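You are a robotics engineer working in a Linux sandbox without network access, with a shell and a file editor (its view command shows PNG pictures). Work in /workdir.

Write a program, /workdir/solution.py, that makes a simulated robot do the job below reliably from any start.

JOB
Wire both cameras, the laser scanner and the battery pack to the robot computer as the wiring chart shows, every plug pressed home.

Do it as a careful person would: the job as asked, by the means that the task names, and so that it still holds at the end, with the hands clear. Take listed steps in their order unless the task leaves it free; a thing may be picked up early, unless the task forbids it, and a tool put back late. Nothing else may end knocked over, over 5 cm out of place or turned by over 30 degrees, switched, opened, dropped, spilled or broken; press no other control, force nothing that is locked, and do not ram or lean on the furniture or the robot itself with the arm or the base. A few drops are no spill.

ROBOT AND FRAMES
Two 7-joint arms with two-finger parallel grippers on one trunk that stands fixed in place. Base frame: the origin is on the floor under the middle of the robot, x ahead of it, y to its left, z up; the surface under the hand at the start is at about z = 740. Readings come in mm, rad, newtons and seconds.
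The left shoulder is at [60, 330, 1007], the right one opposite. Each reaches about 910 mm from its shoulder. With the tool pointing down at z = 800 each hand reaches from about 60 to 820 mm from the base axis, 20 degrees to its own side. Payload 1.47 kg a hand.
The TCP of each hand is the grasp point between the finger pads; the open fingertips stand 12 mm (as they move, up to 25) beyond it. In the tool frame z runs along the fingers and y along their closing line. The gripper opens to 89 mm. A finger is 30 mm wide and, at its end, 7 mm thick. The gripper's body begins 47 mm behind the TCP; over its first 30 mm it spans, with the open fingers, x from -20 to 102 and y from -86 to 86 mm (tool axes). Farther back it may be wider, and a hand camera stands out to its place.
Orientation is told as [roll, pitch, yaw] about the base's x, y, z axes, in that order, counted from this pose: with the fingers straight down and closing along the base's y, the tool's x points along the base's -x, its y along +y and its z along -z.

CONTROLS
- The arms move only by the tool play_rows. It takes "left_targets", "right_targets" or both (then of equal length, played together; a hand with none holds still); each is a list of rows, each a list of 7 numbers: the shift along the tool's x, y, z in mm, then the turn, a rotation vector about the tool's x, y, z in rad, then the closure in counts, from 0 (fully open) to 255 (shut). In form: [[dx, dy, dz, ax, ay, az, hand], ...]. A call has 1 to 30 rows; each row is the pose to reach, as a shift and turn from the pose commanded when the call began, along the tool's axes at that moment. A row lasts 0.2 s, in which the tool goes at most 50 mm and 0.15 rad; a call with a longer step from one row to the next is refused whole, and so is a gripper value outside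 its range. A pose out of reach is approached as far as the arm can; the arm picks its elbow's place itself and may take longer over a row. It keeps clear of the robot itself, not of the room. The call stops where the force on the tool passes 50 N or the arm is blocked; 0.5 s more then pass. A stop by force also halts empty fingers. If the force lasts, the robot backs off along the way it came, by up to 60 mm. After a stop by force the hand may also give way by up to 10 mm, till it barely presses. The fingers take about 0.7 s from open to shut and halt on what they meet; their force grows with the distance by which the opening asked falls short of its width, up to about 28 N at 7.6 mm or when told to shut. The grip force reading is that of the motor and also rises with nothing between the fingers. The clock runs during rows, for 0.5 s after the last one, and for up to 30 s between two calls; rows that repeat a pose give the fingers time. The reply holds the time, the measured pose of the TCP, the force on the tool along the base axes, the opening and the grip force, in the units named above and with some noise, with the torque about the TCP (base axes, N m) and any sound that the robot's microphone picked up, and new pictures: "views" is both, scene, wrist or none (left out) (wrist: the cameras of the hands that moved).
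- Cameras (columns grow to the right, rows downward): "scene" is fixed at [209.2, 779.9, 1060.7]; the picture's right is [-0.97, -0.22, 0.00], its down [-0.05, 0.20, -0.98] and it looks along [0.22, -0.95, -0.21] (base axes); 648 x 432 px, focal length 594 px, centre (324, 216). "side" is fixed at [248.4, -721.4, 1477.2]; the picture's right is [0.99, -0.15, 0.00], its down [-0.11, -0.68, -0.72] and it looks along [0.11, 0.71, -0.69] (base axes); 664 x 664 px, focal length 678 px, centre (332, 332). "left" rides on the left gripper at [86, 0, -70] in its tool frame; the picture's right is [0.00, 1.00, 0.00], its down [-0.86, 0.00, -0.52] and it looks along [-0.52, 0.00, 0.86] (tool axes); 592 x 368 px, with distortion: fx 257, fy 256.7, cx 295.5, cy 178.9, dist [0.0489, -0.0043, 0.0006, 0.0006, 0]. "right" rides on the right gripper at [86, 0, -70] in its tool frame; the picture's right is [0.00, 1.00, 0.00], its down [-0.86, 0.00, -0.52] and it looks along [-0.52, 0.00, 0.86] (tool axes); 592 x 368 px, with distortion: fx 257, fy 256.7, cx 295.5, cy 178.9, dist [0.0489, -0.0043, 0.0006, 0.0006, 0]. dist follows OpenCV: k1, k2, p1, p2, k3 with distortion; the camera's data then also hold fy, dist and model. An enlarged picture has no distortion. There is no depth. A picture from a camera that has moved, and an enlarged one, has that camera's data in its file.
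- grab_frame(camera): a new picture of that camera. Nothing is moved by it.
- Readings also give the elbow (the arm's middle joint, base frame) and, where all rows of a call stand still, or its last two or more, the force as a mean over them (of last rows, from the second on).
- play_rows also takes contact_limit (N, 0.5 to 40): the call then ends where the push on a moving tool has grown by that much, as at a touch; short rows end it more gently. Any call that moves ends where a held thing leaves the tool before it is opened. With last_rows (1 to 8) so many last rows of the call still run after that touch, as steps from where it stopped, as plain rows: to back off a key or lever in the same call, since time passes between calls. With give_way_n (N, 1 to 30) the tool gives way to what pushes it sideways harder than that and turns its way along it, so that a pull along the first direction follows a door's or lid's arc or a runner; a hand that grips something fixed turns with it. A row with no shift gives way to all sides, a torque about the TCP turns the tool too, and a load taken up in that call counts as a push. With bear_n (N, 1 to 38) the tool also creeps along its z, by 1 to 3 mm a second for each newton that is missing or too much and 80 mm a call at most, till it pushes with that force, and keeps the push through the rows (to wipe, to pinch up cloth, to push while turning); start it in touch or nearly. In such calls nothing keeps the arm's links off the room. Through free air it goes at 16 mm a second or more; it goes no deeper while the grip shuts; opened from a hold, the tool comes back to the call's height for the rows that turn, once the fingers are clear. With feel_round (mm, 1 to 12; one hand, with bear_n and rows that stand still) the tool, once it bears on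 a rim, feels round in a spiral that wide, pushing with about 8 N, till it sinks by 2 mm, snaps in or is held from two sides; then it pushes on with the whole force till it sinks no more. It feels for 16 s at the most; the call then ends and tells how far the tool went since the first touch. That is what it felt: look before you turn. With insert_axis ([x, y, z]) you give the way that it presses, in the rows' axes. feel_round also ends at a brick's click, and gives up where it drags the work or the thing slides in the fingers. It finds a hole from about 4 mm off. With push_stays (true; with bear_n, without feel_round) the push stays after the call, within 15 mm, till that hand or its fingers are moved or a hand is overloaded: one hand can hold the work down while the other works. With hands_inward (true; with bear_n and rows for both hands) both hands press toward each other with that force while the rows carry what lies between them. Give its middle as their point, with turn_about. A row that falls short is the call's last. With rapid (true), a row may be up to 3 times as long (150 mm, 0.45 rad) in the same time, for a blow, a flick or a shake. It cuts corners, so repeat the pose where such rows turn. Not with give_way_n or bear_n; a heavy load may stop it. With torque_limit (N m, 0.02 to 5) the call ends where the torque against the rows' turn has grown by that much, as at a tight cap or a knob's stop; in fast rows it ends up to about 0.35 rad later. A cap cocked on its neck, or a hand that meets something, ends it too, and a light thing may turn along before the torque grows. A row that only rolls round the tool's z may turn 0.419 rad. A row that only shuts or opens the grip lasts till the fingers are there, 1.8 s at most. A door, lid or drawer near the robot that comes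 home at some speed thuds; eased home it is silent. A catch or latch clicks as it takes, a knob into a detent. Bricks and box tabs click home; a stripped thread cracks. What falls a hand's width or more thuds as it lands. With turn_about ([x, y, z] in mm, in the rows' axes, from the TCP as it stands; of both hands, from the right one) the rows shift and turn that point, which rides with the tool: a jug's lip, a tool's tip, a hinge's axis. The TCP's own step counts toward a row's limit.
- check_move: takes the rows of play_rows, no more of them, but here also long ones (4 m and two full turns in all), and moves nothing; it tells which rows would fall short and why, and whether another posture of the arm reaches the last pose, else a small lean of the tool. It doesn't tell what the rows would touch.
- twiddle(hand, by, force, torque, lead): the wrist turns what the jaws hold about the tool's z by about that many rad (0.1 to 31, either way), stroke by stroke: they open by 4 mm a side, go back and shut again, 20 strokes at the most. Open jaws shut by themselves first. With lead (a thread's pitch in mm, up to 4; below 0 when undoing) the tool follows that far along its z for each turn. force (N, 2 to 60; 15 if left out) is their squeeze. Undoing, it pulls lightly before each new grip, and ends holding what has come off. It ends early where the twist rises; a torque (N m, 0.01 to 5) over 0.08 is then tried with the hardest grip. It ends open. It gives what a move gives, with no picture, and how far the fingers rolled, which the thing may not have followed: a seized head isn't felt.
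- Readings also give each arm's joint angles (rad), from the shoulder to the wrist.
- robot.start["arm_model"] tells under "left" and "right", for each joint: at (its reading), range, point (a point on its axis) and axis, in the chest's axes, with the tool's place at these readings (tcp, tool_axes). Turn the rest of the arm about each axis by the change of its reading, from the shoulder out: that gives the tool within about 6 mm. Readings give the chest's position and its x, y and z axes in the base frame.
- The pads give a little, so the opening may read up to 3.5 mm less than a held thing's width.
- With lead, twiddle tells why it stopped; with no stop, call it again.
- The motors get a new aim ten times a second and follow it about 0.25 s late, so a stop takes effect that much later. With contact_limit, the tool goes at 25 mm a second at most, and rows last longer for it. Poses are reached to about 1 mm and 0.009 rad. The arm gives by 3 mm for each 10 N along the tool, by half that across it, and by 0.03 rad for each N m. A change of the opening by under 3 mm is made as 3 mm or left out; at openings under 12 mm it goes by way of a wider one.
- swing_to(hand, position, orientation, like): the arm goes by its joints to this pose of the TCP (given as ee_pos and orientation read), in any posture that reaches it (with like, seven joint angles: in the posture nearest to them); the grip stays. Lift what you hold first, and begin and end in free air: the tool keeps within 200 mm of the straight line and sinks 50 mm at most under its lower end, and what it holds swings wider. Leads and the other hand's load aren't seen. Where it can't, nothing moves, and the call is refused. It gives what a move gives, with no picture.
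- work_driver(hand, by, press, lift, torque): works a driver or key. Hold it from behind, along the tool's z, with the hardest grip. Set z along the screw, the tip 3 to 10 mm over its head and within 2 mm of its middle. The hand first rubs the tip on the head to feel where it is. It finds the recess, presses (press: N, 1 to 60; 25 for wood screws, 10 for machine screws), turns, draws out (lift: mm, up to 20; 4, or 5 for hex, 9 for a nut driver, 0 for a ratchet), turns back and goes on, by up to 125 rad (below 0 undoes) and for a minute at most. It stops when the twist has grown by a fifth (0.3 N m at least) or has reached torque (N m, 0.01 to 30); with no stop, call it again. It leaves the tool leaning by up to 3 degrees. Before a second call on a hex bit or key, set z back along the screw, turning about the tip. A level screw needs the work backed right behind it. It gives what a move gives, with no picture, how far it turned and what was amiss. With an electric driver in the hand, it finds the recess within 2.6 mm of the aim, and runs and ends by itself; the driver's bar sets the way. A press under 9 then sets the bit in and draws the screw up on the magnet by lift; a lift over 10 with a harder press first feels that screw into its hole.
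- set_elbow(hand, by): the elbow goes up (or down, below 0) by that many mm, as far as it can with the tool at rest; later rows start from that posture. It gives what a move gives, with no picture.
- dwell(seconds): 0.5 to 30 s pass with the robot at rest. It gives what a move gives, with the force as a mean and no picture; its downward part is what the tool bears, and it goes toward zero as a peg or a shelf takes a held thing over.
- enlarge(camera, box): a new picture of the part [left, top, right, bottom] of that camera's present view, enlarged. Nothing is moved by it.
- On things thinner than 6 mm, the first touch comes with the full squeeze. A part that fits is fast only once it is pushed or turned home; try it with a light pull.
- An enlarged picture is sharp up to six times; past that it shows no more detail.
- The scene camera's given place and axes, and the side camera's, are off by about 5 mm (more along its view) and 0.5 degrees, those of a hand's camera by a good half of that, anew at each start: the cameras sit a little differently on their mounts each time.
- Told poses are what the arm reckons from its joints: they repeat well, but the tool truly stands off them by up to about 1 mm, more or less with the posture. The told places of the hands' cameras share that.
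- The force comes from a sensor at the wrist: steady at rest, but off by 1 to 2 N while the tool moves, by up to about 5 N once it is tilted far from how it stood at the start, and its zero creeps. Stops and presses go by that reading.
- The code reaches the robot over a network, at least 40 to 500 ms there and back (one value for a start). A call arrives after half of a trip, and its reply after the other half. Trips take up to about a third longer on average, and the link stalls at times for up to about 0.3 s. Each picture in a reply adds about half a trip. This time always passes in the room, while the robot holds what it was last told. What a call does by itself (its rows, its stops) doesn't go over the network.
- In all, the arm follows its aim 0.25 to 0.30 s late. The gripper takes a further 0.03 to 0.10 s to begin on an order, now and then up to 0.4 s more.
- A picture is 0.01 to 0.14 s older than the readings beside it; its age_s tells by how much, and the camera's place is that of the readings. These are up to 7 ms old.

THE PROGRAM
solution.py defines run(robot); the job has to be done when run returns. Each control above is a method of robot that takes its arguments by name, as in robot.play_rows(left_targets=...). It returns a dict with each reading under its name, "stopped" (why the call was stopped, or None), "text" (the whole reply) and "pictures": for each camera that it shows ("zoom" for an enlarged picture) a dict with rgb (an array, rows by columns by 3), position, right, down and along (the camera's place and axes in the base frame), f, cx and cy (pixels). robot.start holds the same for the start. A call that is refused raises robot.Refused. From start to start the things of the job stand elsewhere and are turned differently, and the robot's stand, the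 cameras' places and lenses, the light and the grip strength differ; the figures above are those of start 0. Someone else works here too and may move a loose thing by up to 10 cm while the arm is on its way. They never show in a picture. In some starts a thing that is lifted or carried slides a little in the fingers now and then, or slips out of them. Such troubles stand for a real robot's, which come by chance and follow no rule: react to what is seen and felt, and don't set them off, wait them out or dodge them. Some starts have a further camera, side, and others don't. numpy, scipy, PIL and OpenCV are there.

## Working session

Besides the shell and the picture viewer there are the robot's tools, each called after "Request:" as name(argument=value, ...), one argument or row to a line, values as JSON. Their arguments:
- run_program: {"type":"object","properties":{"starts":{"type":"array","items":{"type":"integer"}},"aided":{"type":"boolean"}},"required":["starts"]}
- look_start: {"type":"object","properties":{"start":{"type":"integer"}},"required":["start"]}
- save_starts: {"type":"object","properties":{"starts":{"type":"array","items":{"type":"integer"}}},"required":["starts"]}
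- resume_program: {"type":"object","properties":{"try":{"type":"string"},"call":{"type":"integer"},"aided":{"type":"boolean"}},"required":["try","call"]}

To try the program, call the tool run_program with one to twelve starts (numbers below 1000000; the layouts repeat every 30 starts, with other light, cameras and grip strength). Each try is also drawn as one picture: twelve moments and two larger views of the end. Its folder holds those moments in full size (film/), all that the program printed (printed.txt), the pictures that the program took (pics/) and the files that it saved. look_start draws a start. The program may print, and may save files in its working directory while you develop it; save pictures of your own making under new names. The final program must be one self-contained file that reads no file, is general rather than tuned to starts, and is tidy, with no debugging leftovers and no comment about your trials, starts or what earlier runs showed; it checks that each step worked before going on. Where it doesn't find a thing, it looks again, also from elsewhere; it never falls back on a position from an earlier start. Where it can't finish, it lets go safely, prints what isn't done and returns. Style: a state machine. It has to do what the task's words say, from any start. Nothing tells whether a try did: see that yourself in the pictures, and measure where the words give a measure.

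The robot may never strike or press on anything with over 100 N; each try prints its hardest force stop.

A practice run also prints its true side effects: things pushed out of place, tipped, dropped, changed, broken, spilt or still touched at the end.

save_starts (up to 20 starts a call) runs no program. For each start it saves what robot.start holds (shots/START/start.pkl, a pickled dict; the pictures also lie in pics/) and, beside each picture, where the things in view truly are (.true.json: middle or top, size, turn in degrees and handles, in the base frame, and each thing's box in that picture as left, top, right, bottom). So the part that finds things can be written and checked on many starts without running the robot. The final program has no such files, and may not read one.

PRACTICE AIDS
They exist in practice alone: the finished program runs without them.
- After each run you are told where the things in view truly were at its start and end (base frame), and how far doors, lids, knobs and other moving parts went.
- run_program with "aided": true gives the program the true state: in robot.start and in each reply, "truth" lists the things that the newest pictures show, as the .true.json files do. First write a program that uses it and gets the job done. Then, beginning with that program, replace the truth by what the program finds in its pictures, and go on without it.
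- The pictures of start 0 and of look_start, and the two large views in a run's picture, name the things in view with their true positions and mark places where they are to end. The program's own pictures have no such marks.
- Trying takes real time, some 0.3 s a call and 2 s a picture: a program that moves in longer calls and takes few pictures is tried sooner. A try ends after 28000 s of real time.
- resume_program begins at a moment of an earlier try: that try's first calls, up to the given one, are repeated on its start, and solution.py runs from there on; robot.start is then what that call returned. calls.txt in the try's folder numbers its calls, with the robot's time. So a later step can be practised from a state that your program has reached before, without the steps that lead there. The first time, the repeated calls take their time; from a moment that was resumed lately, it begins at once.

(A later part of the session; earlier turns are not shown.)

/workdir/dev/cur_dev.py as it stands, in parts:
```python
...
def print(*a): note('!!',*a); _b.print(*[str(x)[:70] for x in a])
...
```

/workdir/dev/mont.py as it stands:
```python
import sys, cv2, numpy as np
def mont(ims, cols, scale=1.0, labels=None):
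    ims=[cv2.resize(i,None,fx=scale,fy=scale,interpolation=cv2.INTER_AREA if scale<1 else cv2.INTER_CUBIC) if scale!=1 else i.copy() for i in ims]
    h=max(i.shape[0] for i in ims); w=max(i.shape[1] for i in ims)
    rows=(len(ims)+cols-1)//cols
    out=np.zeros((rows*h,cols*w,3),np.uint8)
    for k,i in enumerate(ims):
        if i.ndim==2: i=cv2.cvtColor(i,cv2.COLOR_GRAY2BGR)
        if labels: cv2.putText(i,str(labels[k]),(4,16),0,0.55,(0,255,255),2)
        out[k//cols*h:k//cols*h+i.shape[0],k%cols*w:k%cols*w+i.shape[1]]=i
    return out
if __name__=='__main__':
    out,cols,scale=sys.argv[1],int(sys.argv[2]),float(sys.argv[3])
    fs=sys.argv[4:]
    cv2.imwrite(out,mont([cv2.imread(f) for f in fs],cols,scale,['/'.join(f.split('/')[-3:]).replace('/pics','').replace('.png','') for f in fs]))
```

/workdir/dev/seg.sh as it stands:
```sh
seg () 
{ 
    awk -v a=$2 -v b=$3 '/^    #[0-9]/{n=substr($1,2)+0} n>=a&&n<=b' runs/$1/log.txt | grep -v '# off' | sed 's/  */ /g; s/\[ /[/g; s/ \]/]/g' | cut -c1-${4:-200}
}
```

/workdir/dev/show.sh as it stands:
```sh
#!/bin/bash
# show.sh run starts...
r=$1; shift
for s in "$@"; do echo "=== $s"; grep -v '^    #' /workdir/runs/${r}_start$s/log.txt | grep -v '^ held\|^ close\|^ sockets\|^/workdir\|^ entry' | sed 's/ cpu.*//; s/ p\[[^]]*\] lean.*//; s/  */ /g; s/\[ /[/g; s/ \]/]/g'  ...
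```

View /tmp/m.jpg

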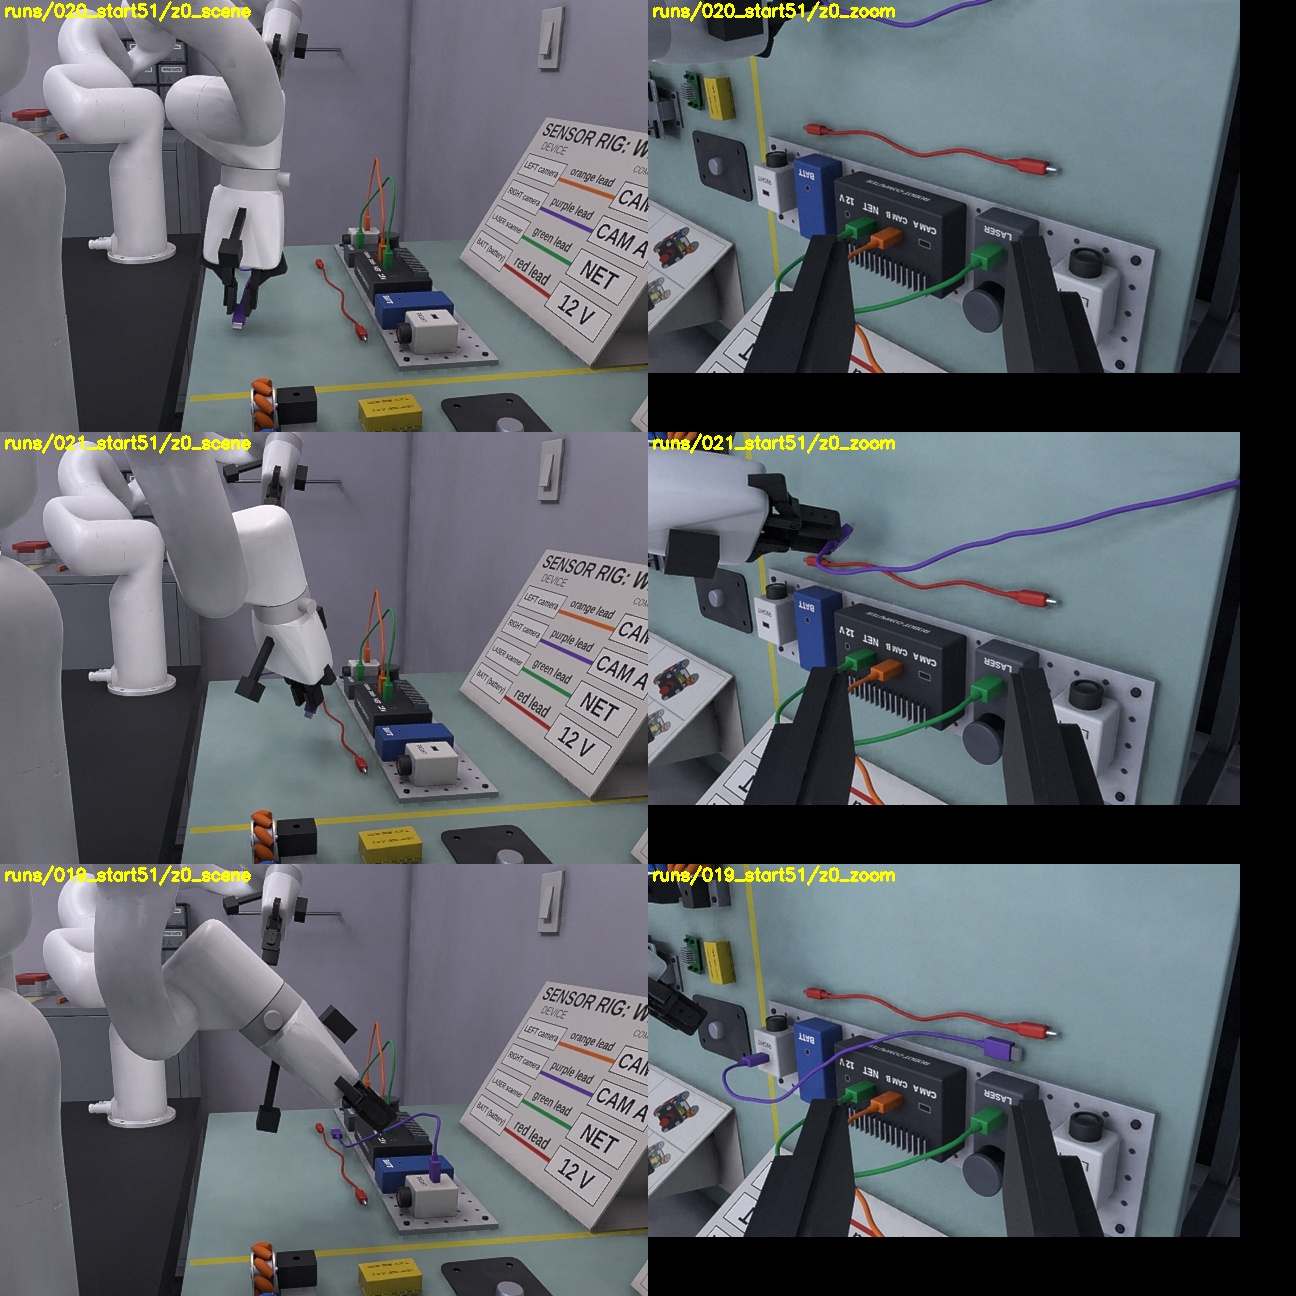

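```bash
cd /workdir && cat src/c_arm.py src/d_hand.py; cat dev/o1.py; cat dev/ed.py
```

```text
# ---------------------------------------------------------------- arms

WORST_STRAIN = 20.0


def short(value, wanted, span):
    """A cost for falling short of what is wanted."""
    return (np.clip(wanted - value, 0, None) / span) ** 2


def cross_matrix(a):
    return np.array([[0, -a[2], a[1]], [a[2], 0, -a[0]], [-a[1], a[0], 0]])


class Arm:
    """Kinematics of one arm, for many postures (rows of q) at once."""

    def __init__(self, start, hand):
        model = start["arm_model"][hand]
        chest = Pose(start["chest position"], np.array(start["chest axes"]).T)
        self.side = SIDE[hand]
        self.zero = np.array(model["at"])
        self.low, self.high = np.array(model["range"]).T
        self.points = chest.apply(model["point"])
        self.axes = unit(np.array(model["axis"]) @ chest.R.T)
        self.tool = chest * Pose(model["tcp"], np.array(model["tool_axes"]).T)
        self.cross = [cross_matrix(a) for a in self.axes]
        rng = np.random.default_rng(0)
        self.seeds = rng.uniform([-0.4, 0.1, -0.9, 1.4, -2.0, -1.1, -2.9],
                                 [1.6, 0.9, 0.9, 2.6, 2.0, 1.7, 2.9], (40, 7))

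    def forward(self, q):
        """Tool places, tool orientations, joint points and joint axes."""
        R, shift = np.tile(np.eye(3), (len(q), 1, 1)), np.zeros((len(q), 3))
        points, axes = [], []
        for i, K in enumerate(self.cross):
            points.append(R @ self.points[i] + shift)
            axes.append(R @ self.axes[i])
            angle = (q[:, i] - self.zero[i])[:, None, None]
            R = R @ (np.eye(3) + np.sin(angle) * K + (1 - np.cos(angle)) * (K @ K))
            shift = points[-1] - R @ self.points[i]
        return R @ self.tool.p + shift, R @ self.tool.R, np.stack(points, 1), np.stack(axes, 1)

    @staticmethod
    def jacobian(p, points, axes):
        return np.concatenate([np.cross(axes, p[:, None] - points) / 300, axes], 2).transpose(0, 2, 1)

    def solve(self, p, R, seeds, rounds=24, shy=0.7):
        """Postures near the seeds that reach the poses, and which of them do.

        With shy at 0 the joints move as little as they can, as they do in play_rows.
        """
        q = np.array(seeds, float)
        for k in range(rounds + 1):
            at, now, points, axes = self.forward(q)
            error = np.concatenate([(p - at) / 300, turn_vector(R @ now.transpose(0, 2, 1))], 1)
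            if k == rounds:
                return q, np.linalg.norm(error, axis=1) < 0.005
            J = self.jacobian(at, points, axes)
            spare = np.clip(self.low + 0.3 - q, 0, None) - np.clip(q - self.high + 0.3, 0, None)
            spare *= shy * (k < rounds - 4)
            rest = error - np.einsum("nij,nj->ni", J, spare)
            gain = np.linalg.solve(J @ J.transpose(0, 2, 1) + 1e-3 * np.eye(6), rest[..., None])
            step = spare + (J.transpose(0, 2, 1) @ gain)[..., 0]
            step *= np.minimum(1, 0.5 / (np.abs(step).max(1, keepdims=True) + 1e-9))
            q = np.clip(q + step, self.low, self.high)

    def balls(self, q):
        """Balls that cover the arm: centres (posture, ball, 3) and radii."""
        p, R, points, _ = self.forward(q)
        shoulder, elbow, wrist, flange = (points[:, i] for i in (1, 3, 5, 6))
        head = flange - 90 * R[:, :, 2]
        chain = [(shoulder + s * (elbow - shoulder), 75) for s in (0, 0.33, 0.66, 1)]
        chain += [(elbow + s * (wrist - elbow), 70) for s in (0.25, 0.5, 0.75, 1)]
        chain += [(head, 55), (flange, 50), (p - 85 * R[:, :, 2], 60), (p - 15 * R[:, :, 2], 45),
                  (p + R @ HAND_CAMERA.p, 28)]
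        return np.stack([c for c, _ in chain], 1), np.array([r for _, r in chain], float)

    def strain(self, q, ground, others, nimble=True):
        """How awkward each posture is; from about 10 on it is not to be used."""
        p, _, points, axes = self.forward(q)
        centres, radii = self.balls(q)
        margin = np.minimum(q - self.low, self.high - q)
        cost = short(margin, 0.3, 0.085).sum(1)
        elbow = points[:, 3]
        cost += short(elbow[:, 2], 1190, 45) + short(self.side * elbow[:, 1], 170, 65)
        cost += short(-q[:, 3], -2.65, 0.09) + short(q[:, 3], 1.0, 0.22) + short(q[:, 5], -0.9, 0.15)
        if nimble:
            cost += short(np.linalg.svd(self.jacobian(p, points, axes), compute_uv=False)[:, -1], 0.28, 0.075)
        trunk = np.linalg.norm(centres[:, 6:, :2] - self.points[0, :2], axis=2) - radii[6:] - 60
        trunk = np.hypot(np.maximum(trunk, 0), np.clip(centres[:, 6:, 2] - self.points[0, 2] - 70, 0, None))
        cost += short(trunk.min(1), 40, 10)
        forearm = np.linalg.norm(centres[:, 5:8] - centres[:, -1:], axis=2).min(1) - 95
        cost += short(forearm, 30, 10)
        apart = np.linalg.norm(centres[:, :, None] - others[0], axis=3) - radii[:, None] - others[1]
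        cost += short(apart.min((1, 2)), 60, 17)
        undersides = centres[:, 4:10, None] + radii[4:10, None, None] * np.array([[0, 0, -1], [0.8, 0, -0.6]])
        room = ground.headroom(undersides).min((1, 2))
        return cost + short(room, 30, 7) + short(room, 4, 0.6)

    def postures(self, R, paths, ground, others, near):
        """Postures from which rows can lead the tool along a path.

        Each path is a row of places, passed with its orientation in R.  Returns, for
        every posture found, the number of its path, the joints at the path's first and
        last place, and the worst strain on the way.
        """
        seeds = np.vstack([near, self.seeds])
        which = np.repeat(np.arange(len(paths)), len(seeds))
        first, reached = self.solve(paths[which, 0], R[which], np.tile(seeds, (len(paths), 1)))
        cost = np.where(reached, self.strain(first, ground, others), np.inf)
        last = first
        for leg in range(1, paths.shape[1]):
            for share in (0.25, 0.5, 0.75, 1):
                which, first, last, cost = (v[cost < WORST_STRAIN] for v in (which, first, last, cost))
                if not len(which):
                    break
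                place = (1 - share) * paths[which, leg - 1] + share * paths[which, leg]
                last, reached = self.solve(place, R[which], last, 2, 0)
                cost = np.where(reached, np.maximum(cost, self.strain(last, ground, others)), np.inf)
        return [v[cost < WORST_STRAIN] for v in (which, first, last, cost)]

    def swings(self, start, goal):
        """Rows of postures to swing through: with the joints turning evenly, and near the straight line."""
        shares = np.linspace(0, 1, int(np.abs(goal - start).max() / 0.8) + 2)[:, None]
        even = start + shares * (goal - start)
        if len(even) == 2:
            return [even]
        p, R, _, _ = self.forward(even)
        straight = self.solve((p[0] + shares * (p[-1] - p[0]))[1:-1], R[1:-1], even[1:-1], 12)[0]
        return [even, np.vstack([start, straight, goal])]


# ---------------------------------------------------------------- the hand

HAND_CAMERA = Pose([86, 0, -70], turn([0, -0.543, 0]) @ turn([0, 0, np.pi / 2]))
FINGER_WIDTH, FINGER_END = 30.0, 24.6
SHOW_GAP = 36.0
SHOWN_CORNERS = np.array([[15, 25.05, 23.2], [15, -25.05, 23.2]])  # of the fingers, at that opening


def looking(place, target, down):
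    """The tool's pose that puts its camera at a place, aimed at a target."""
    along = unit(np.asarray(target, float) - place)
    right = unit(np.cross(down, along))
    return Pose(place, np.stack([right, np.cross(along, right), along], 1)) * HAND_CAMERA.inverse()


def box_skin(low, high, step):
    """Points on the faces of a box."""
    sides = [np.linspace(a, b, int(np.ceil((b - a) / step)) + 1) for a, b in zip(low, high)]
    points = np.stack(np.meshgrid(*sides), -1).reshape(-1, 3)
    return points[((points == low) | (points == high)).any(1)]


def finger_boxes(gap):
    """The corners of the two fingers' ends."""
    return [np.array(list(itertools.product((-15, 15), (side * gap / 2, side * (gap / 2 + 7)), (-12, FINGER_END))))
            for side in (1, -1)]


BODY_SKIN = np.vstack([box_skin((-33, -50, -170), (33, 50, -50), 14), box_skin((-60, -22, -124), (-37, 22, -87), 12),
                       box_skin((76, -14, -104), (112, 14, -70), 12)])  # the gripper's body and the camera


@functools.cache
def hand_skin(gap):
    """Points on the hand with its fingers so far open, and the room that each is to be left."""
    inner = gap / 2
    finger = [box_skin((-15, max(inner - 4, 0), -12), (15, inner + 7, FINGER_END), 5),
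              box_skin((-10, inner + 7, -22), (10, inner + 16, 13), 7)]
    finger += [box_skin((-9, inner + y, z - 14), (9, inner + y + 10, z), 9)
               for y, z in ((12, -20), (22, -28), (32, -35), (42, -42))]
    fingers = np.vstack(finger + [part * [1, -1, 1] for part in finger])
    return np.vstack([fingers, BODY_SKIN]), np.repeat([0.0, 6.0], [len(fingers), len(BODY_SKIN)])

from p1 import *
import time
class FH:
    def __init__(s,st): s.arms={h:Arm(st,h) for h in HANDS}; s.q={h:np.array(st[h+'_joint angles']) for h in HANDS}; s.hubs={h:[s.q[h],*HUBS] for h in HANDS}
    def joints(s,h): return s.q[h]
def setup(i):
    b=[t for t in truth(i) if t['name']=='battery'][0]['centre']; o=np.array([b[0]+80,b[1]+352,0.]); H=FH(start(i)); G=Ground(o)
    for h in HANDS:
        p=Planner(H,h,G).plans([watch_stand(o,h)])
        if not p: print(i,'no watch',h)
        else: H.q[h]=p[0].postures[-1]
    return o,H,G
if __name__=='__main__':
  for i in eval(sys.argv[1]):
    o,H,G=setup(i); t=time.time(); row=[]
    for L in LEADS:
        Ps=sorted([P for l,P,_ in tplugs(i) if l is L],key=lambda P:P.p[1]); row.append('|%s%.0f'%(L.name[0],Ps[0].p[0]-o[0]))
        for n,P in enumerate(Ps):
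          op=None
          for s in (L.port,L.device):
            tc=trailing_cost(L,P,[Ps[1-n]],s,Rig(o))
            if tc>12: continue
            op=op or grasps(L,P,G); W=fit_for(L,P,op,o+SOCKETS[s][0],G)
            pl=[Planner(H,h,G).grasp_plans(W,(o,np.inf)) for h in HANDS]
            row.append('-+'[n]+s.replace(' ','')+'%.0f:'%tc+'/'.join('-' if not p else '%.0f%s'%(p[0].cost,'ab'[p[0].option.style[0]<0]) for p in pl))
    print(i,o[:2],*row,round(time.time()-t),flush=True)
def sub(path, old, new):
    s=open(path).read()
    assert s.count(old)==1, (s.count(old), path, old[:70])
    open(path,'w').write(s.replace(old,new))
def between(path, a, b, new):
    s=open(path).read()
    assert s.count(a)==1, (s.count(a), a)
    i=s.index(a); j=s.index(b,i+1)
    open(path,'w').write(s[:i]+new+s[j:])
J,G,F,H,C,E,D='src/j_job.py','src/g_plan.py','src/f_plug.py','src/h_hands.py','src/c_arm.py','src/e_rig.py','dev/dbg.py'
```

```bash
cd /workdir && dev/show.sh 018 65 | cut -c1-200 | grep -v '^ standing\|^ plug' | head -70; grep -n "cut short" -B8 -A12 runs/018_start65/log.txt | grep -v '# off' | sed 's/  */ /g' | cut -c1-330
```

```text
=== 65
 under red orange d001
 under orange red d001
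 under orange red d002
 under red orange d003
 under orange red d003
 under red orange d004
 under orange red d004
 under red orange d005
 under orange red d005
 under red orange d006
 under orange red d006
 under red orange d007
 under orange red d007
 under red orange d008
 under orange red d008
UPPER ['red', 'green', 'purple'] of 4
#42 TASK red 12 V left y-77 plan15.9 grasp12.3 (1, 35)
#46 TASK green LASER left y183 plan6.9 grasp1.6 (-1, 62)
 REFUSED left [0.99, -0.0, -0.73, 2.48, -0.34, 0.48, -0.55] [1.13, 0.08, -0.77, 2.69, 0.39, -0.23, -0.56]
 press 1 SNAP at [0.2 -0. 2.6] 2.2@3 2.6@5 5.4@4 6.2@7 6.7@10 7.8@14 8.0@16 11.9@13 end [0.5 0.2] [-3.1 0.5]
#86 TASK green NET left y-89 plan3.4 grasp0.5 (-1, 72)
 press 1 SNAP at [-0. -0.4 2.2] 2.0@3 2.9@5 6.1@4 6.5@7 7.3@10 7.6@12 8.3@14 12.3@11 end [0.3 -0.3] [-2.6 2.2]
 under red orange d025
 under orange red d025
 under red orange d026
 under orange red d026
 under red orange d027
 under orange red d027
 under red orange d028
 under orange red d028
UPPER ['red', 'orange', 'purple'] of 3
#131 TASK red 12 V left y-77 plan17.9 grasp12.3 (1, 35)
#135 TASK orange LEFT left y96 plan8.7 grasp2.9 (1, 45)
 press 1 SNAP at [0.2 -0. 2.2] 0.9@3 2.1@6 2.9@9 3.9@10 4.4@12 9.2@10 end [-0.6 0.3] [-2.5 0.4]
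#173 TASK orange CAM B left y-56 plan9.6 grasp6.5 (-1, 80)
 fail d042 [[0.91]] true-est[-0.7 -0.5 0.]
!! approach: there is no room to take the orange plug from here
#187 TASK orange CAM B left y-57 plan12.6 grasp9.5 (-1, 80)
#199 TASK orange CAM B left y-56 plan25.5 grasp22.0 (-1, 80)
#199 TASK orange None left y-56 plan2.0 grasp0.0 ()
#199 DONE search
#206 DONE fetch
#210 DONE lay_down
#220 TASK orange CAM B left y150 plan5.1 grasp1.2 (-1, 80)
!! carry: the left arm's swing was cut short (stopped (left hand): the held thing left the tool; the commanded pose is now the measured one)
#243 TASK orange CAM B right y142 plan4.8 grasp0.0 (-1, 72)
 press 1 SNAP at [-0.1 -0.1 2.8] 1.2@3 2.0@5 2.6@8 3.6@9 4.1@11 4.8@14 5.2@15 9.1@13 end [-0.3 0.3] [-2.8 -1.9]
UPPER ['red', 'purple'] of 2
#285 TASK red 12 V left y224 plan4.2 grasp0.7 (-1, 80)
 press 1 SNAP at [-0.2 0.1 3.1] 1.2@3 2.5@6 3.5@7 4.1@9 4.6@11 5.0@14 9.2@10 end [0.6 0.2] [-4.4 2.6]
 noplug red [596.9 247.2 764.8] ['d061', 'd062']
#323 TASK red NONE
#333 TASK red NONE
#333 TASK red None left y100 plan28.2 grasp3.6 ()
#333 DONE search
#342 DONE fetch
#346 DONE lay_down
INSPECT home ['12 V', 'CAM B', 'LASER', 'LEFT']
 under red green d075
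 under red green d076
 under red green d077
 under red green d078
 under red green d079
 under red green d080
 under red green d081
 under red green d082
 under red green d083
 under red green d084
 under red green d085
377- #229 play_ l t302 p[442.1 218. 770.9] q[-0.8 0.9 1.3 2.2 -1. 1.3 1.4] F[-0.2 -0.8 0.2] M[11. -6. -1.] gap18.0 
379- #230 play_ l t304 p[441.9 217.6 850.1] q[-0.9 0.8 1.5 2.1 -0.8 1.4 1.4] F[-0.3 -0.7 -0.3] M[10. -5. -2.] gap18.0 
382- held p[-4.5 -0.2 24.7] lean-80.7 yaw-0.4 roll-8.2 area 52 gap 18.0 [0.8] true-est[0.3 0.5 0.8] d050
383- #232 swing l t306 p[479.8 177.8 853.4] q[-0.5 0.6 1.3 2.2 -1.2 1.4 1.9] F[-0.3 -0.6 -0.5] M[ 8. -5. 7.] gap17.7 
384- #233 swing l t308 p[513.3 157. 854.1] q[-0.3 0.5 1.1 2.3 -1.7 1.4 2.2] F[-0.3 -1.2 -0.1] M[ 8. -3. 14.] gap0.0 stopped (left hand): the held thing left the tool; the commanded pose is now the measured 
385:!! carry: the left arm's swing was cut short (stopped (left hand): the held thing left the tool; the commanded pose is now the measured one)
386- #234 play_ l t309 p[514.2 158.8 853.9] q[-0.3 0.5 1.1 2.3 -1.7 1.4 2.2] F[-0.2 -0.7 0. ] M[ 6. -2. 11.] gap24.0 
388- #235 play_ l t312 p[437.7 103.8 940.1] q[-0.5 0.2 1.5 2.3 -1.3 1.4 2.1] F[-0.1 -0.7 0. ] M[ 5. -1. 11.] gap24.0 
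390- #236 swing l t313 p[447.4 187.5 981.5] q[-0.2 0.4 1. 1.8 -0.7 1.8 2.3] F[-0.6 -0.8 0. ] M[ 11. -12. -4.] gap24.0 
391- #237 swing l t315 p[ 456.2 274. 1021.9] q[-0.5 0.3 0.7 1.6 -0.1 1.9 2.6] F[-0.4 -0.7 0.1] M[12. -6. -4.] gap24.0 
392- #238 swing l t316 p[ 465.1 358.8 1063. ] q[-0.7 0.1 0.3 1.8 0.5 1.8 2.7] F[-0.4 -1.1 0. ] M[15. 0. 3.] gap24.0 
397- plug orange p[-191.1 141.7 748.6] d[-81 -45 -37] roll-1 [0.92, 0.93] true-est[-0.2 -0.3 1.5] d051
```

```bash
cd /workdir && dev/show.sh 018 65 | cut -c1-200 | grep -v '^ under' | sed -n '42,200p'; cd runs/018_start65; python ../../dev/mont.py /tmp/m.jpg 4 0.55 d001_meet.jpg d002_meet.jpg d003_meet.jpg d004_meet.jpg d005_meet.jpg d006_meet.jpg d007_meet.jpg d008_meet.jpg d061_none.jpg d062_none.jpg d075_meet.jpg d076_meet.jpg d077_meet.jpg d078_meet.jpg d079_meet.jpg d080_meet.jpg
```

```text
#285 TASK red 12 V left y224 plan4.2 grasp0.7 (-1, 80)
 press 1 SNAP at [-0.2 0.1 3.1] 1.2@3 2.5@6 3.5@7 4.1@9 4.6@11 5.0@14 9.2@10 end [0.6 0.2] [-4.4 2.6]
 noplug red [596.9 247.2 764.8] ['d061', 'd062']
#323 TASK red NONE
 plug red p[-27. 173.7 762.5] d[-12 77 -63] roll29 [0.87, 0.58] d063
#333 TASK red NONE
#333 TASK red None left y100 plan28.2 grasp3.6 ()
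#333 DONE search
#342 DONE fetch
#346 DONE lay_down
 standing red [-1.1 0.1 -0.5] [0.81, 0.79] d065
 standing green None [0.0, 0.08] d067
 standing orange [-0.4 -0. -0.8] [0.9, 0.68] d069
 standing orange [0.1 0.3 -1.] [0.48, 0.91] d071
 standing green None [0.0, 0.06] d073
INSPECT home ['12 V', 'CAM B', 'LASER', 'LEFT']
UPPER ['green'] of 2
 plug green p[-196.8 7.2 748.2] d[-85 53 0] roll-30 [0.93, 0.9] d087
#389 TASK green NET left y7 plan5.9 grasp2.0 (-1, 72)
 press 1 SNAP at [0.3 0.1 2.8] 1.6@2 2.5@4 3.4@6 5.9@6 6.2@8 7.1@11 7.7@14 7.8@17 10.8@16 end [1.3 1.] [-0.7 0.2]
 plug red p[-210.7 -43.6 744.8] d[-99 -15 0] roll-0 [0.95, 0.9] d092
#430 TASK red BATT left y-44 plan4.4 grasp0.7 (-1, 80)
 press 1 SNAP at [0. -0. 2.6] 1.5@4 1.9@5 2.5@7 3.7@9 4.2@11 4.6@13 5.0@14 9.1@11 end [0.9 0.1] [-2.4 2.3]
 plug purple p[-239.3 172.7 743.4] d[4 100 2] roll0 [0.91, 0.94] d097
 plug purple p[-234.3 -235.6 743.] d[21 -98 1] roll1 [0.75, 0.89] d099
#472 TASK purple RIGHT left y-236 plan7.3 grasp0.1 (-1, 72)
 press 1 SNAP at [0. -0. 2.] 0.8@4 1.3@5 1.6@8 2.8@9 3.1@10 3.4@12 3.9@14 8.1@11 end [0.5 0.2] [-3. 3.4]
 plug purple p[-147.2 49.2 744.7] d[-72 70 0] roll-0 [0.87, 0.93] d104
#521 TASK purple CAM A right y49 plan4.2 grasp0.1 (-1, 72)
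 press 1 MISS at [-0.8 0.4 4.6] -4.1@7 -3.9@9 -3.8@12 end [-2.6 4.6] [1.8 4.1]
 press 2 MISS at [0.3 0.1 4.5] -3.9@6 -3.5@9 -0.8@9 -0.9@11 -0.9@13 -0.9@16 -0.9@18 end [0.2 4.4] [-0.7 -0.1]
 press 3 push_home at [-1. -0.6 2.6] 0.6@5 0.9@6 1.3@7 1.9@10 2.7@12 3.1@14 3.4@16 3.6@18 4.2@21 5.3@23 end [-0.5 0.2] [0.5 0.2]
 PUSH_HOME True
 press 3 SNAP at [-0.7 -0.1 -4.5] 4.7@6 4.8@10 4.8@12 4.9@14 7.8@14 end [0.4 -1.3] [0. -0.3]
 standing red [0.3 0.5 0.6] [0.67, 0.66] d110
 standing red [-0.5 0.2 0.2] [0.69, 0.67] d112
 standing green [-0.3 -0.3 1.3] [0.75, 0.47] d114
 standing orange [0.2 0. -0.3] [0.75, 0.74] d116
 standing orange [0.5 0. -0.5] [0.63, 0.93] d118
 standing purple [0.3 -1.2 0.2] [0.62, 0.82] d120
 standing purple [0.1 0.1 -0.4] [0.81, 0.47] d122
INSPECT home ['12 V', 'BATT', 'CAM A', 'CAM B', 'LEFT', 'NET', 'RIGHT']
 plug green p[-3.3 105.4 788.2] d[-2 98 -21] roll90 [0.73, 0.8] d124
#614 TASK green NONE
 plug green p[-3.2 104.9 788.7] d[-2 98 -20] roll90 [0.79, 0.94] d126
#623 TASK green NONE
#623 TASK green None left y87 plan32.2 grasp8.4 ()
#623 DONE search
#629 DONE fetch
#633 DONE lay_down
 plug green p[-156. -22.9 746.2] d[-100 7 0] roll-10 [0.97, 0.98] d128
#641 TASK green LASER left y-23 plan8.1 grasp0.7 (-1, 80)
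 fail d130 [[0.56]] true-est[-0.4 -0.5 2.]
!! approach: the green plug is no longer where it was
 plug green p[-156.1 -23.1 746.3] d[-100 7 0] roll-11 [0.95, 0.96] d131
#657 TASK green LASER right y-23 plan10.4 grasp0.7 (-1, 80)
 fail d133 [[0.58]] true-est[-0.3 -0.3 2.]
!! approach: the green plug is no longer where it was
 plug green p[-156.3 -22.9 746.6] d[-100 7 0] roll-10 [0.97, 0.98] d134
#673 TASK green LASER left y-23 plan10.8 grasp1.5 (1, 55)
 fail d136 [[0.51]] true-est[-0.1 -0.4 2.]
!! approach: the green plug is no longer where it was
 plug green p[-156.2 -22.9 746.6] d[-100 7 0] roll-10 [0.97, 0.99] d137
#693 TASK green LASER left y-23 plan12.4 grasp3.7 (-1, 80)
 plug green p[-155.6 -23.1 747.2] d[-100 6 0] roll-10 [0.92, 0.94] d139
#705 TASK green LASER left y-23 plan12.5 grasp3.7 (-1, 80)
#705 TASK green None left y-23 plan0.7 grasp0.0 ()
#705 DONE search
#712 DONE fetch
#715 DONE lay_down
 plug green p[-139.5 -25.7 747.4] d[-99 14 -1] roll-12 [0.95, 0.97] d141
#724 TASK green LASER left y-26 plan30.4 grasp21.4 (-1, 80)
 plug green p[-139. -25.4 746.8] d[-99 14 -1] roll-12 [0.94, 0.93] d143
#735 TASK green LASER left y-25 plan30.5 grasp21.4 (-1, 80)
#735 TASK green None left y-25 plan0.8 grasp0.0 ()
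#735 DONE search
#742 DONE fetch
#745 DONE lay_down
 plug green p[-144.8 -17.8 747.] d[-98 18 0] roll-11 [0.96, 0.97] d145
#754 TASK green LASER left y-18 plan30.0 grasp21.4 (-1, 80)
 press 1 push_home at [0.9 0.6 2.3] 2.3@2 4.1@4 6.9@4 7.6@8 8.1@10 8.8@13 11.3@13 end [0.1 0.1] [-0.5 -0.]
 PUSH_HOME True
 press 1 SNAP at [-0.6 -0.1 -11.1] 11.5@7 end [-1. -0.1] [0.4 0.3]
 standing red [0. 1.2 0.3] [0.72, 0.76] d151
 standing red [-0.6 0.7 -0.] [0.93, 0.91] d153
 standing green [-0.9 -0.6 1.3] [0.97, 0.83] d155
 standing green [-0.2 1.5 1.2] [0.74, 0.64] d157
 standing orange [0. 0.5 -0.3] [0.76, 0.75] d159
 standing orange [0. 0.4 -0.2] [0.62, 0.93] d161
 standing purple [-0. -0.7 0.2] [0.71, 0.74] d163
 standing purple [0. 0.7 -0.6] [0.96, 0.32] d165
INSPECT home ['12 V', 'BATT', 'CAM A', 'CAM B', 'LASER', 'LEFT', 'NET', 'RIGHT']
!! All eight plugs are home.
real 1232
```

View /tmp/m.jpg

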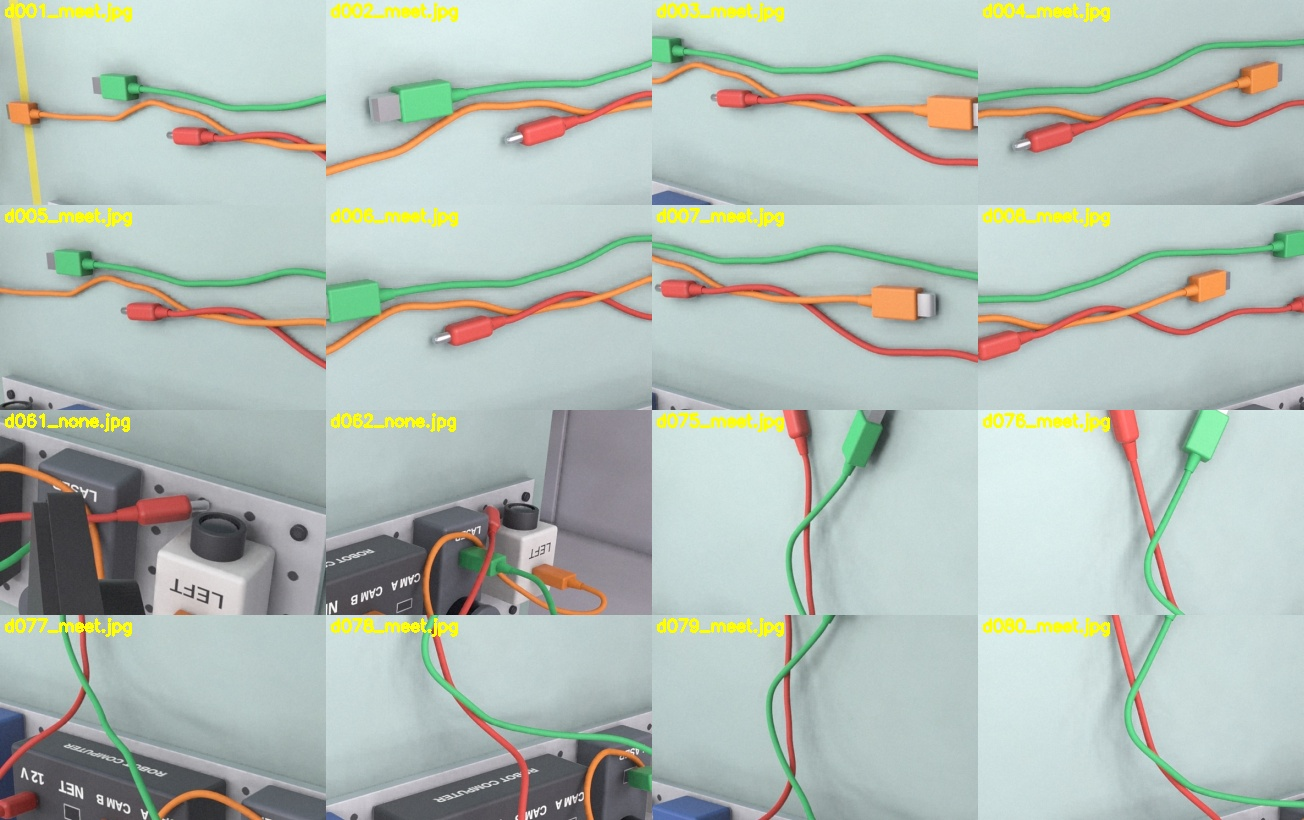

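```bash
cd /workdir && cat > dev/c1.py <<'EOF'
import re,glob,numpy as np,sys
np.set_printoptions(precision=0,suppress=True,linewidth=200)
rows=[]
for f in sorted(glob.glob('runs/0[12]*_start*/log.txt')):
    if int(f[5:8])<int(sys.argv[1]): continue
    L=[l for l in open(f) if '# off' not in l]; task=''; last=None; cur=None
    for l in L:
        if 'TASK' in l: task=l.strip()[:60]
        m=re.match(r'\s+#(\d+) (\w+) (\w) t\d+ p\[(.*?)\]',l)
        if m:
            p=np.array(m[4].split(),float)
            if cur is not None:
                if m[2]=='swing': cur.append(p)
                elif len(cur)>1:
                    P=np.array(cur); a,b=P[0,:2],P[-1,:2]; d=b-a
                    t=np.clip((P[:,:2]-a)@d/(d@d+1e-9),0,1); dev=np.linalg.norm(P[:,:2]-a-t[:,None]*d,axis=1).max()
                    rows.append((dev,P[:,2].min(),P[:,2].max(),f[5:16],m[1],len(cur)-1)); cur=None
                else: cur=None
            last=p
        elif l.startswith(' held') and last is not None: cur=[last]
d=np.array([r[0] for r in rows]); print(len(rows),np.percentile(d,[50,70,80,90,95,98,100]))
for r in sorted(rows,reverse=True)[:25]: print('%.0f %.0f %.0f'%r[:3],*r[3:])
print(np.percentile([r[1] for r in rows],[0,2,5,10,50]),np.percentile([r[2] for r in rows],[50,90,95,98,100]))
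EOF
python dev/c1.py 14; . dev/seg.sh; seg 018_start65 275 323 150 | grep -v 'play_'
```

```text
277 [  0.   1.   1.  51.  67. 121. 192.]
192 810 886 017_start63 89 4
172 796 870 014_start21 322 3
168 791 870 018_start51 250 3
167 790 870 015_start51 228 3
167 791 869 017_start51 419 3
125 800 868 018_start70 434 3
117 847 908 014_start21 176 4
109 821 873 015_start23 130 3
87 825 852 015_start23 231 3
78 806 860 015_start47 132 3
77 839 864 014_start21 496 3
76 838 862 017_start60 208 5
76 809 862 017_start62 334 3
67 834 856 014_start14 164 3
66 806 864 015_start26 339 3
66 799 853 015_start28 193 3
66 838 863 015_start47 368 3
63 803 863 014_start18 348 3
61 841 862 018_start65 404 3
59 850 898 017_start66 249 5
58 798 861 018_start51 203 2
56 848 863 015_start25 239 4
54 837 870 015_start51 407 2
54 786 863 018_start69 265 2
52 793 863 014_start18 254 2
[782. 791. 799. 824. 850.] [862. 869. 870. 871. 949.]
 #277 swing r t369 p[588.5 -143.5 925.3] q[0.9 0.4 -0.2 2. -1.3 1.2 2.6] F[-0.1 -0.3 0.2] M[10. 1. -2.] gap21.9 
 #278 swing r t371 p[515.1 -279.7 958.7] q[1.2 0.3 -0.8 2. -0.6 1.4 2.6] F[-1.6 -1.2 -0.2] M[10. -11. 15.] gap21.9 
 #279 swing r t373 p[449.2 -272. 973.5] q[1.6 0.3 -1.4 1.9 0.1 1.5 2.7] F[-1. -0.6 0.1] M[8. -12. 1.] gap21.9 
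 #280 swing r t374 p[465.7 -214.7 1063.1] q[1.8 0.2 -2. 1.9 0.8 1.7 2.8] F[0.5 0.2 0.] M[-2. 5. 8.] gap21.9 
UPPER ['red', 'purple'] of 2
 plug red p[-94.3 224.2 744.8] d[-34 -94 1] roll0 [0.88, 0.88] true-est[-0.7 -0.5 1.5] d056
#285 TASK red 12 V left y224 plan4.2 grasp0.7 (-1, 80) p[-4.6 -0. 22.] lean-80.0 yaw-0.0 roll0.0 cpu4.4
 #287 swing l t384 p[499.8 331.5 986.4] q[-0.9 0.3 0.8 1.7 0.1 1.6 2.2] F[-0.2 -1. -0.4] M[11. -2. -2.] gap20.1 
 #288 swing l t385 p[533.2 304.2 909.9] q[-1.3 0.5 1.4 2.1 -0.3 1.1 1.5] F[-0.7 -0.3 -0.5] M[5. -6. 0.] gap20.1 
 close p[-94.9 224. 746.1] d[-34 -94 0] roll0 cost0.7 (-1, 80) p[-4.5 -0. 22.3] lean-80.0 yaw-0.0 roll0.0 [0.92] true-est[-0.1 -0.3 0.2] d058
 held p[-4.1 0. 22.5] lean-81.0 yaw0.1 roll-0.7 area 66 gap 11.6 [0.91] true-est[0.5 -0.3 -0.3] d059
 #296 swing l t397 p[541.6 209.2 852.9] q[-0.5 0.6 1. 2. -0.9 1.2 1.9] F[-0.6 -0.6 -0.4] M[7. -9. -1.] gap11.6 
 #297 swing l t399 p[550.1 114. 856.1] q[-0.1 0.5 0.9 2.1 -1.5 1.4 2.2] F[-0.3 -0.8 -0.5] M[7. -5. 12.] gap11.6 
 #298 swing l t401 p[558.7 19.4 859.] q[0.2 0.6 0.7 2.3 -2.4 1.4 2.6] F[-0.2 -0.4 -0.6] M[2. 2. 17.] gap11.6 
 sockets 1 origin [624.9 72.2 -0.2] 12 V[-0.4 -0.4 -0.2]
 entry head0 away [-1. 0.] cost0.0
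 held p[-3.8 0. 22.5] lean-81.6 yaw0.0 roll1.0 area 67 gap 11.6 [0.86] true-est[1.2 -0. -0.2] d060
 press 1 release SNAP at [-0.2 0.1 3.1] 1.2@3 2.5@6 3.5@7 4.1@9 4.6@11 5.0@14 9.2@10 end [0.6 0.2] [-4.4 2.6]
 #315 swing l t423 p[522.7 101.8 924.6] q[0.5 0.6 0.5 1.8 -1.4 1.9 2.6] F[-0.5 -0.5 0.] M[5. -3. 7.] gap16.3 
 #316 swing l t425 p[503.8 187.2 970.8] q[0.5 0.7 0.2 1.3 -0.7 2.1 2.7] F[-0.3 -0.9 0.1] M[11. -8. -3.] gap16.3 
 #317 swing l t426 p[484.6 273. 1017.4] q[0.3 0.4 -0.2 1.3 0. 2. 2.8] F[-0.3 -0.9 -0.2] M[13. -3. -7.] gap16.3 
 #318 swing l t428 p[465.3 359.2 1063.4] q[0.2 0.1 -0.6 1.8 0.5 1.8 2.6] F[-0.6 -0.7 0.4] M[14. -1. 6.] gap16.8 
 noplug red [596.9 247.2 764.8] ['d061', 'd062']
#323 TASK red NONE cpu0.1
```

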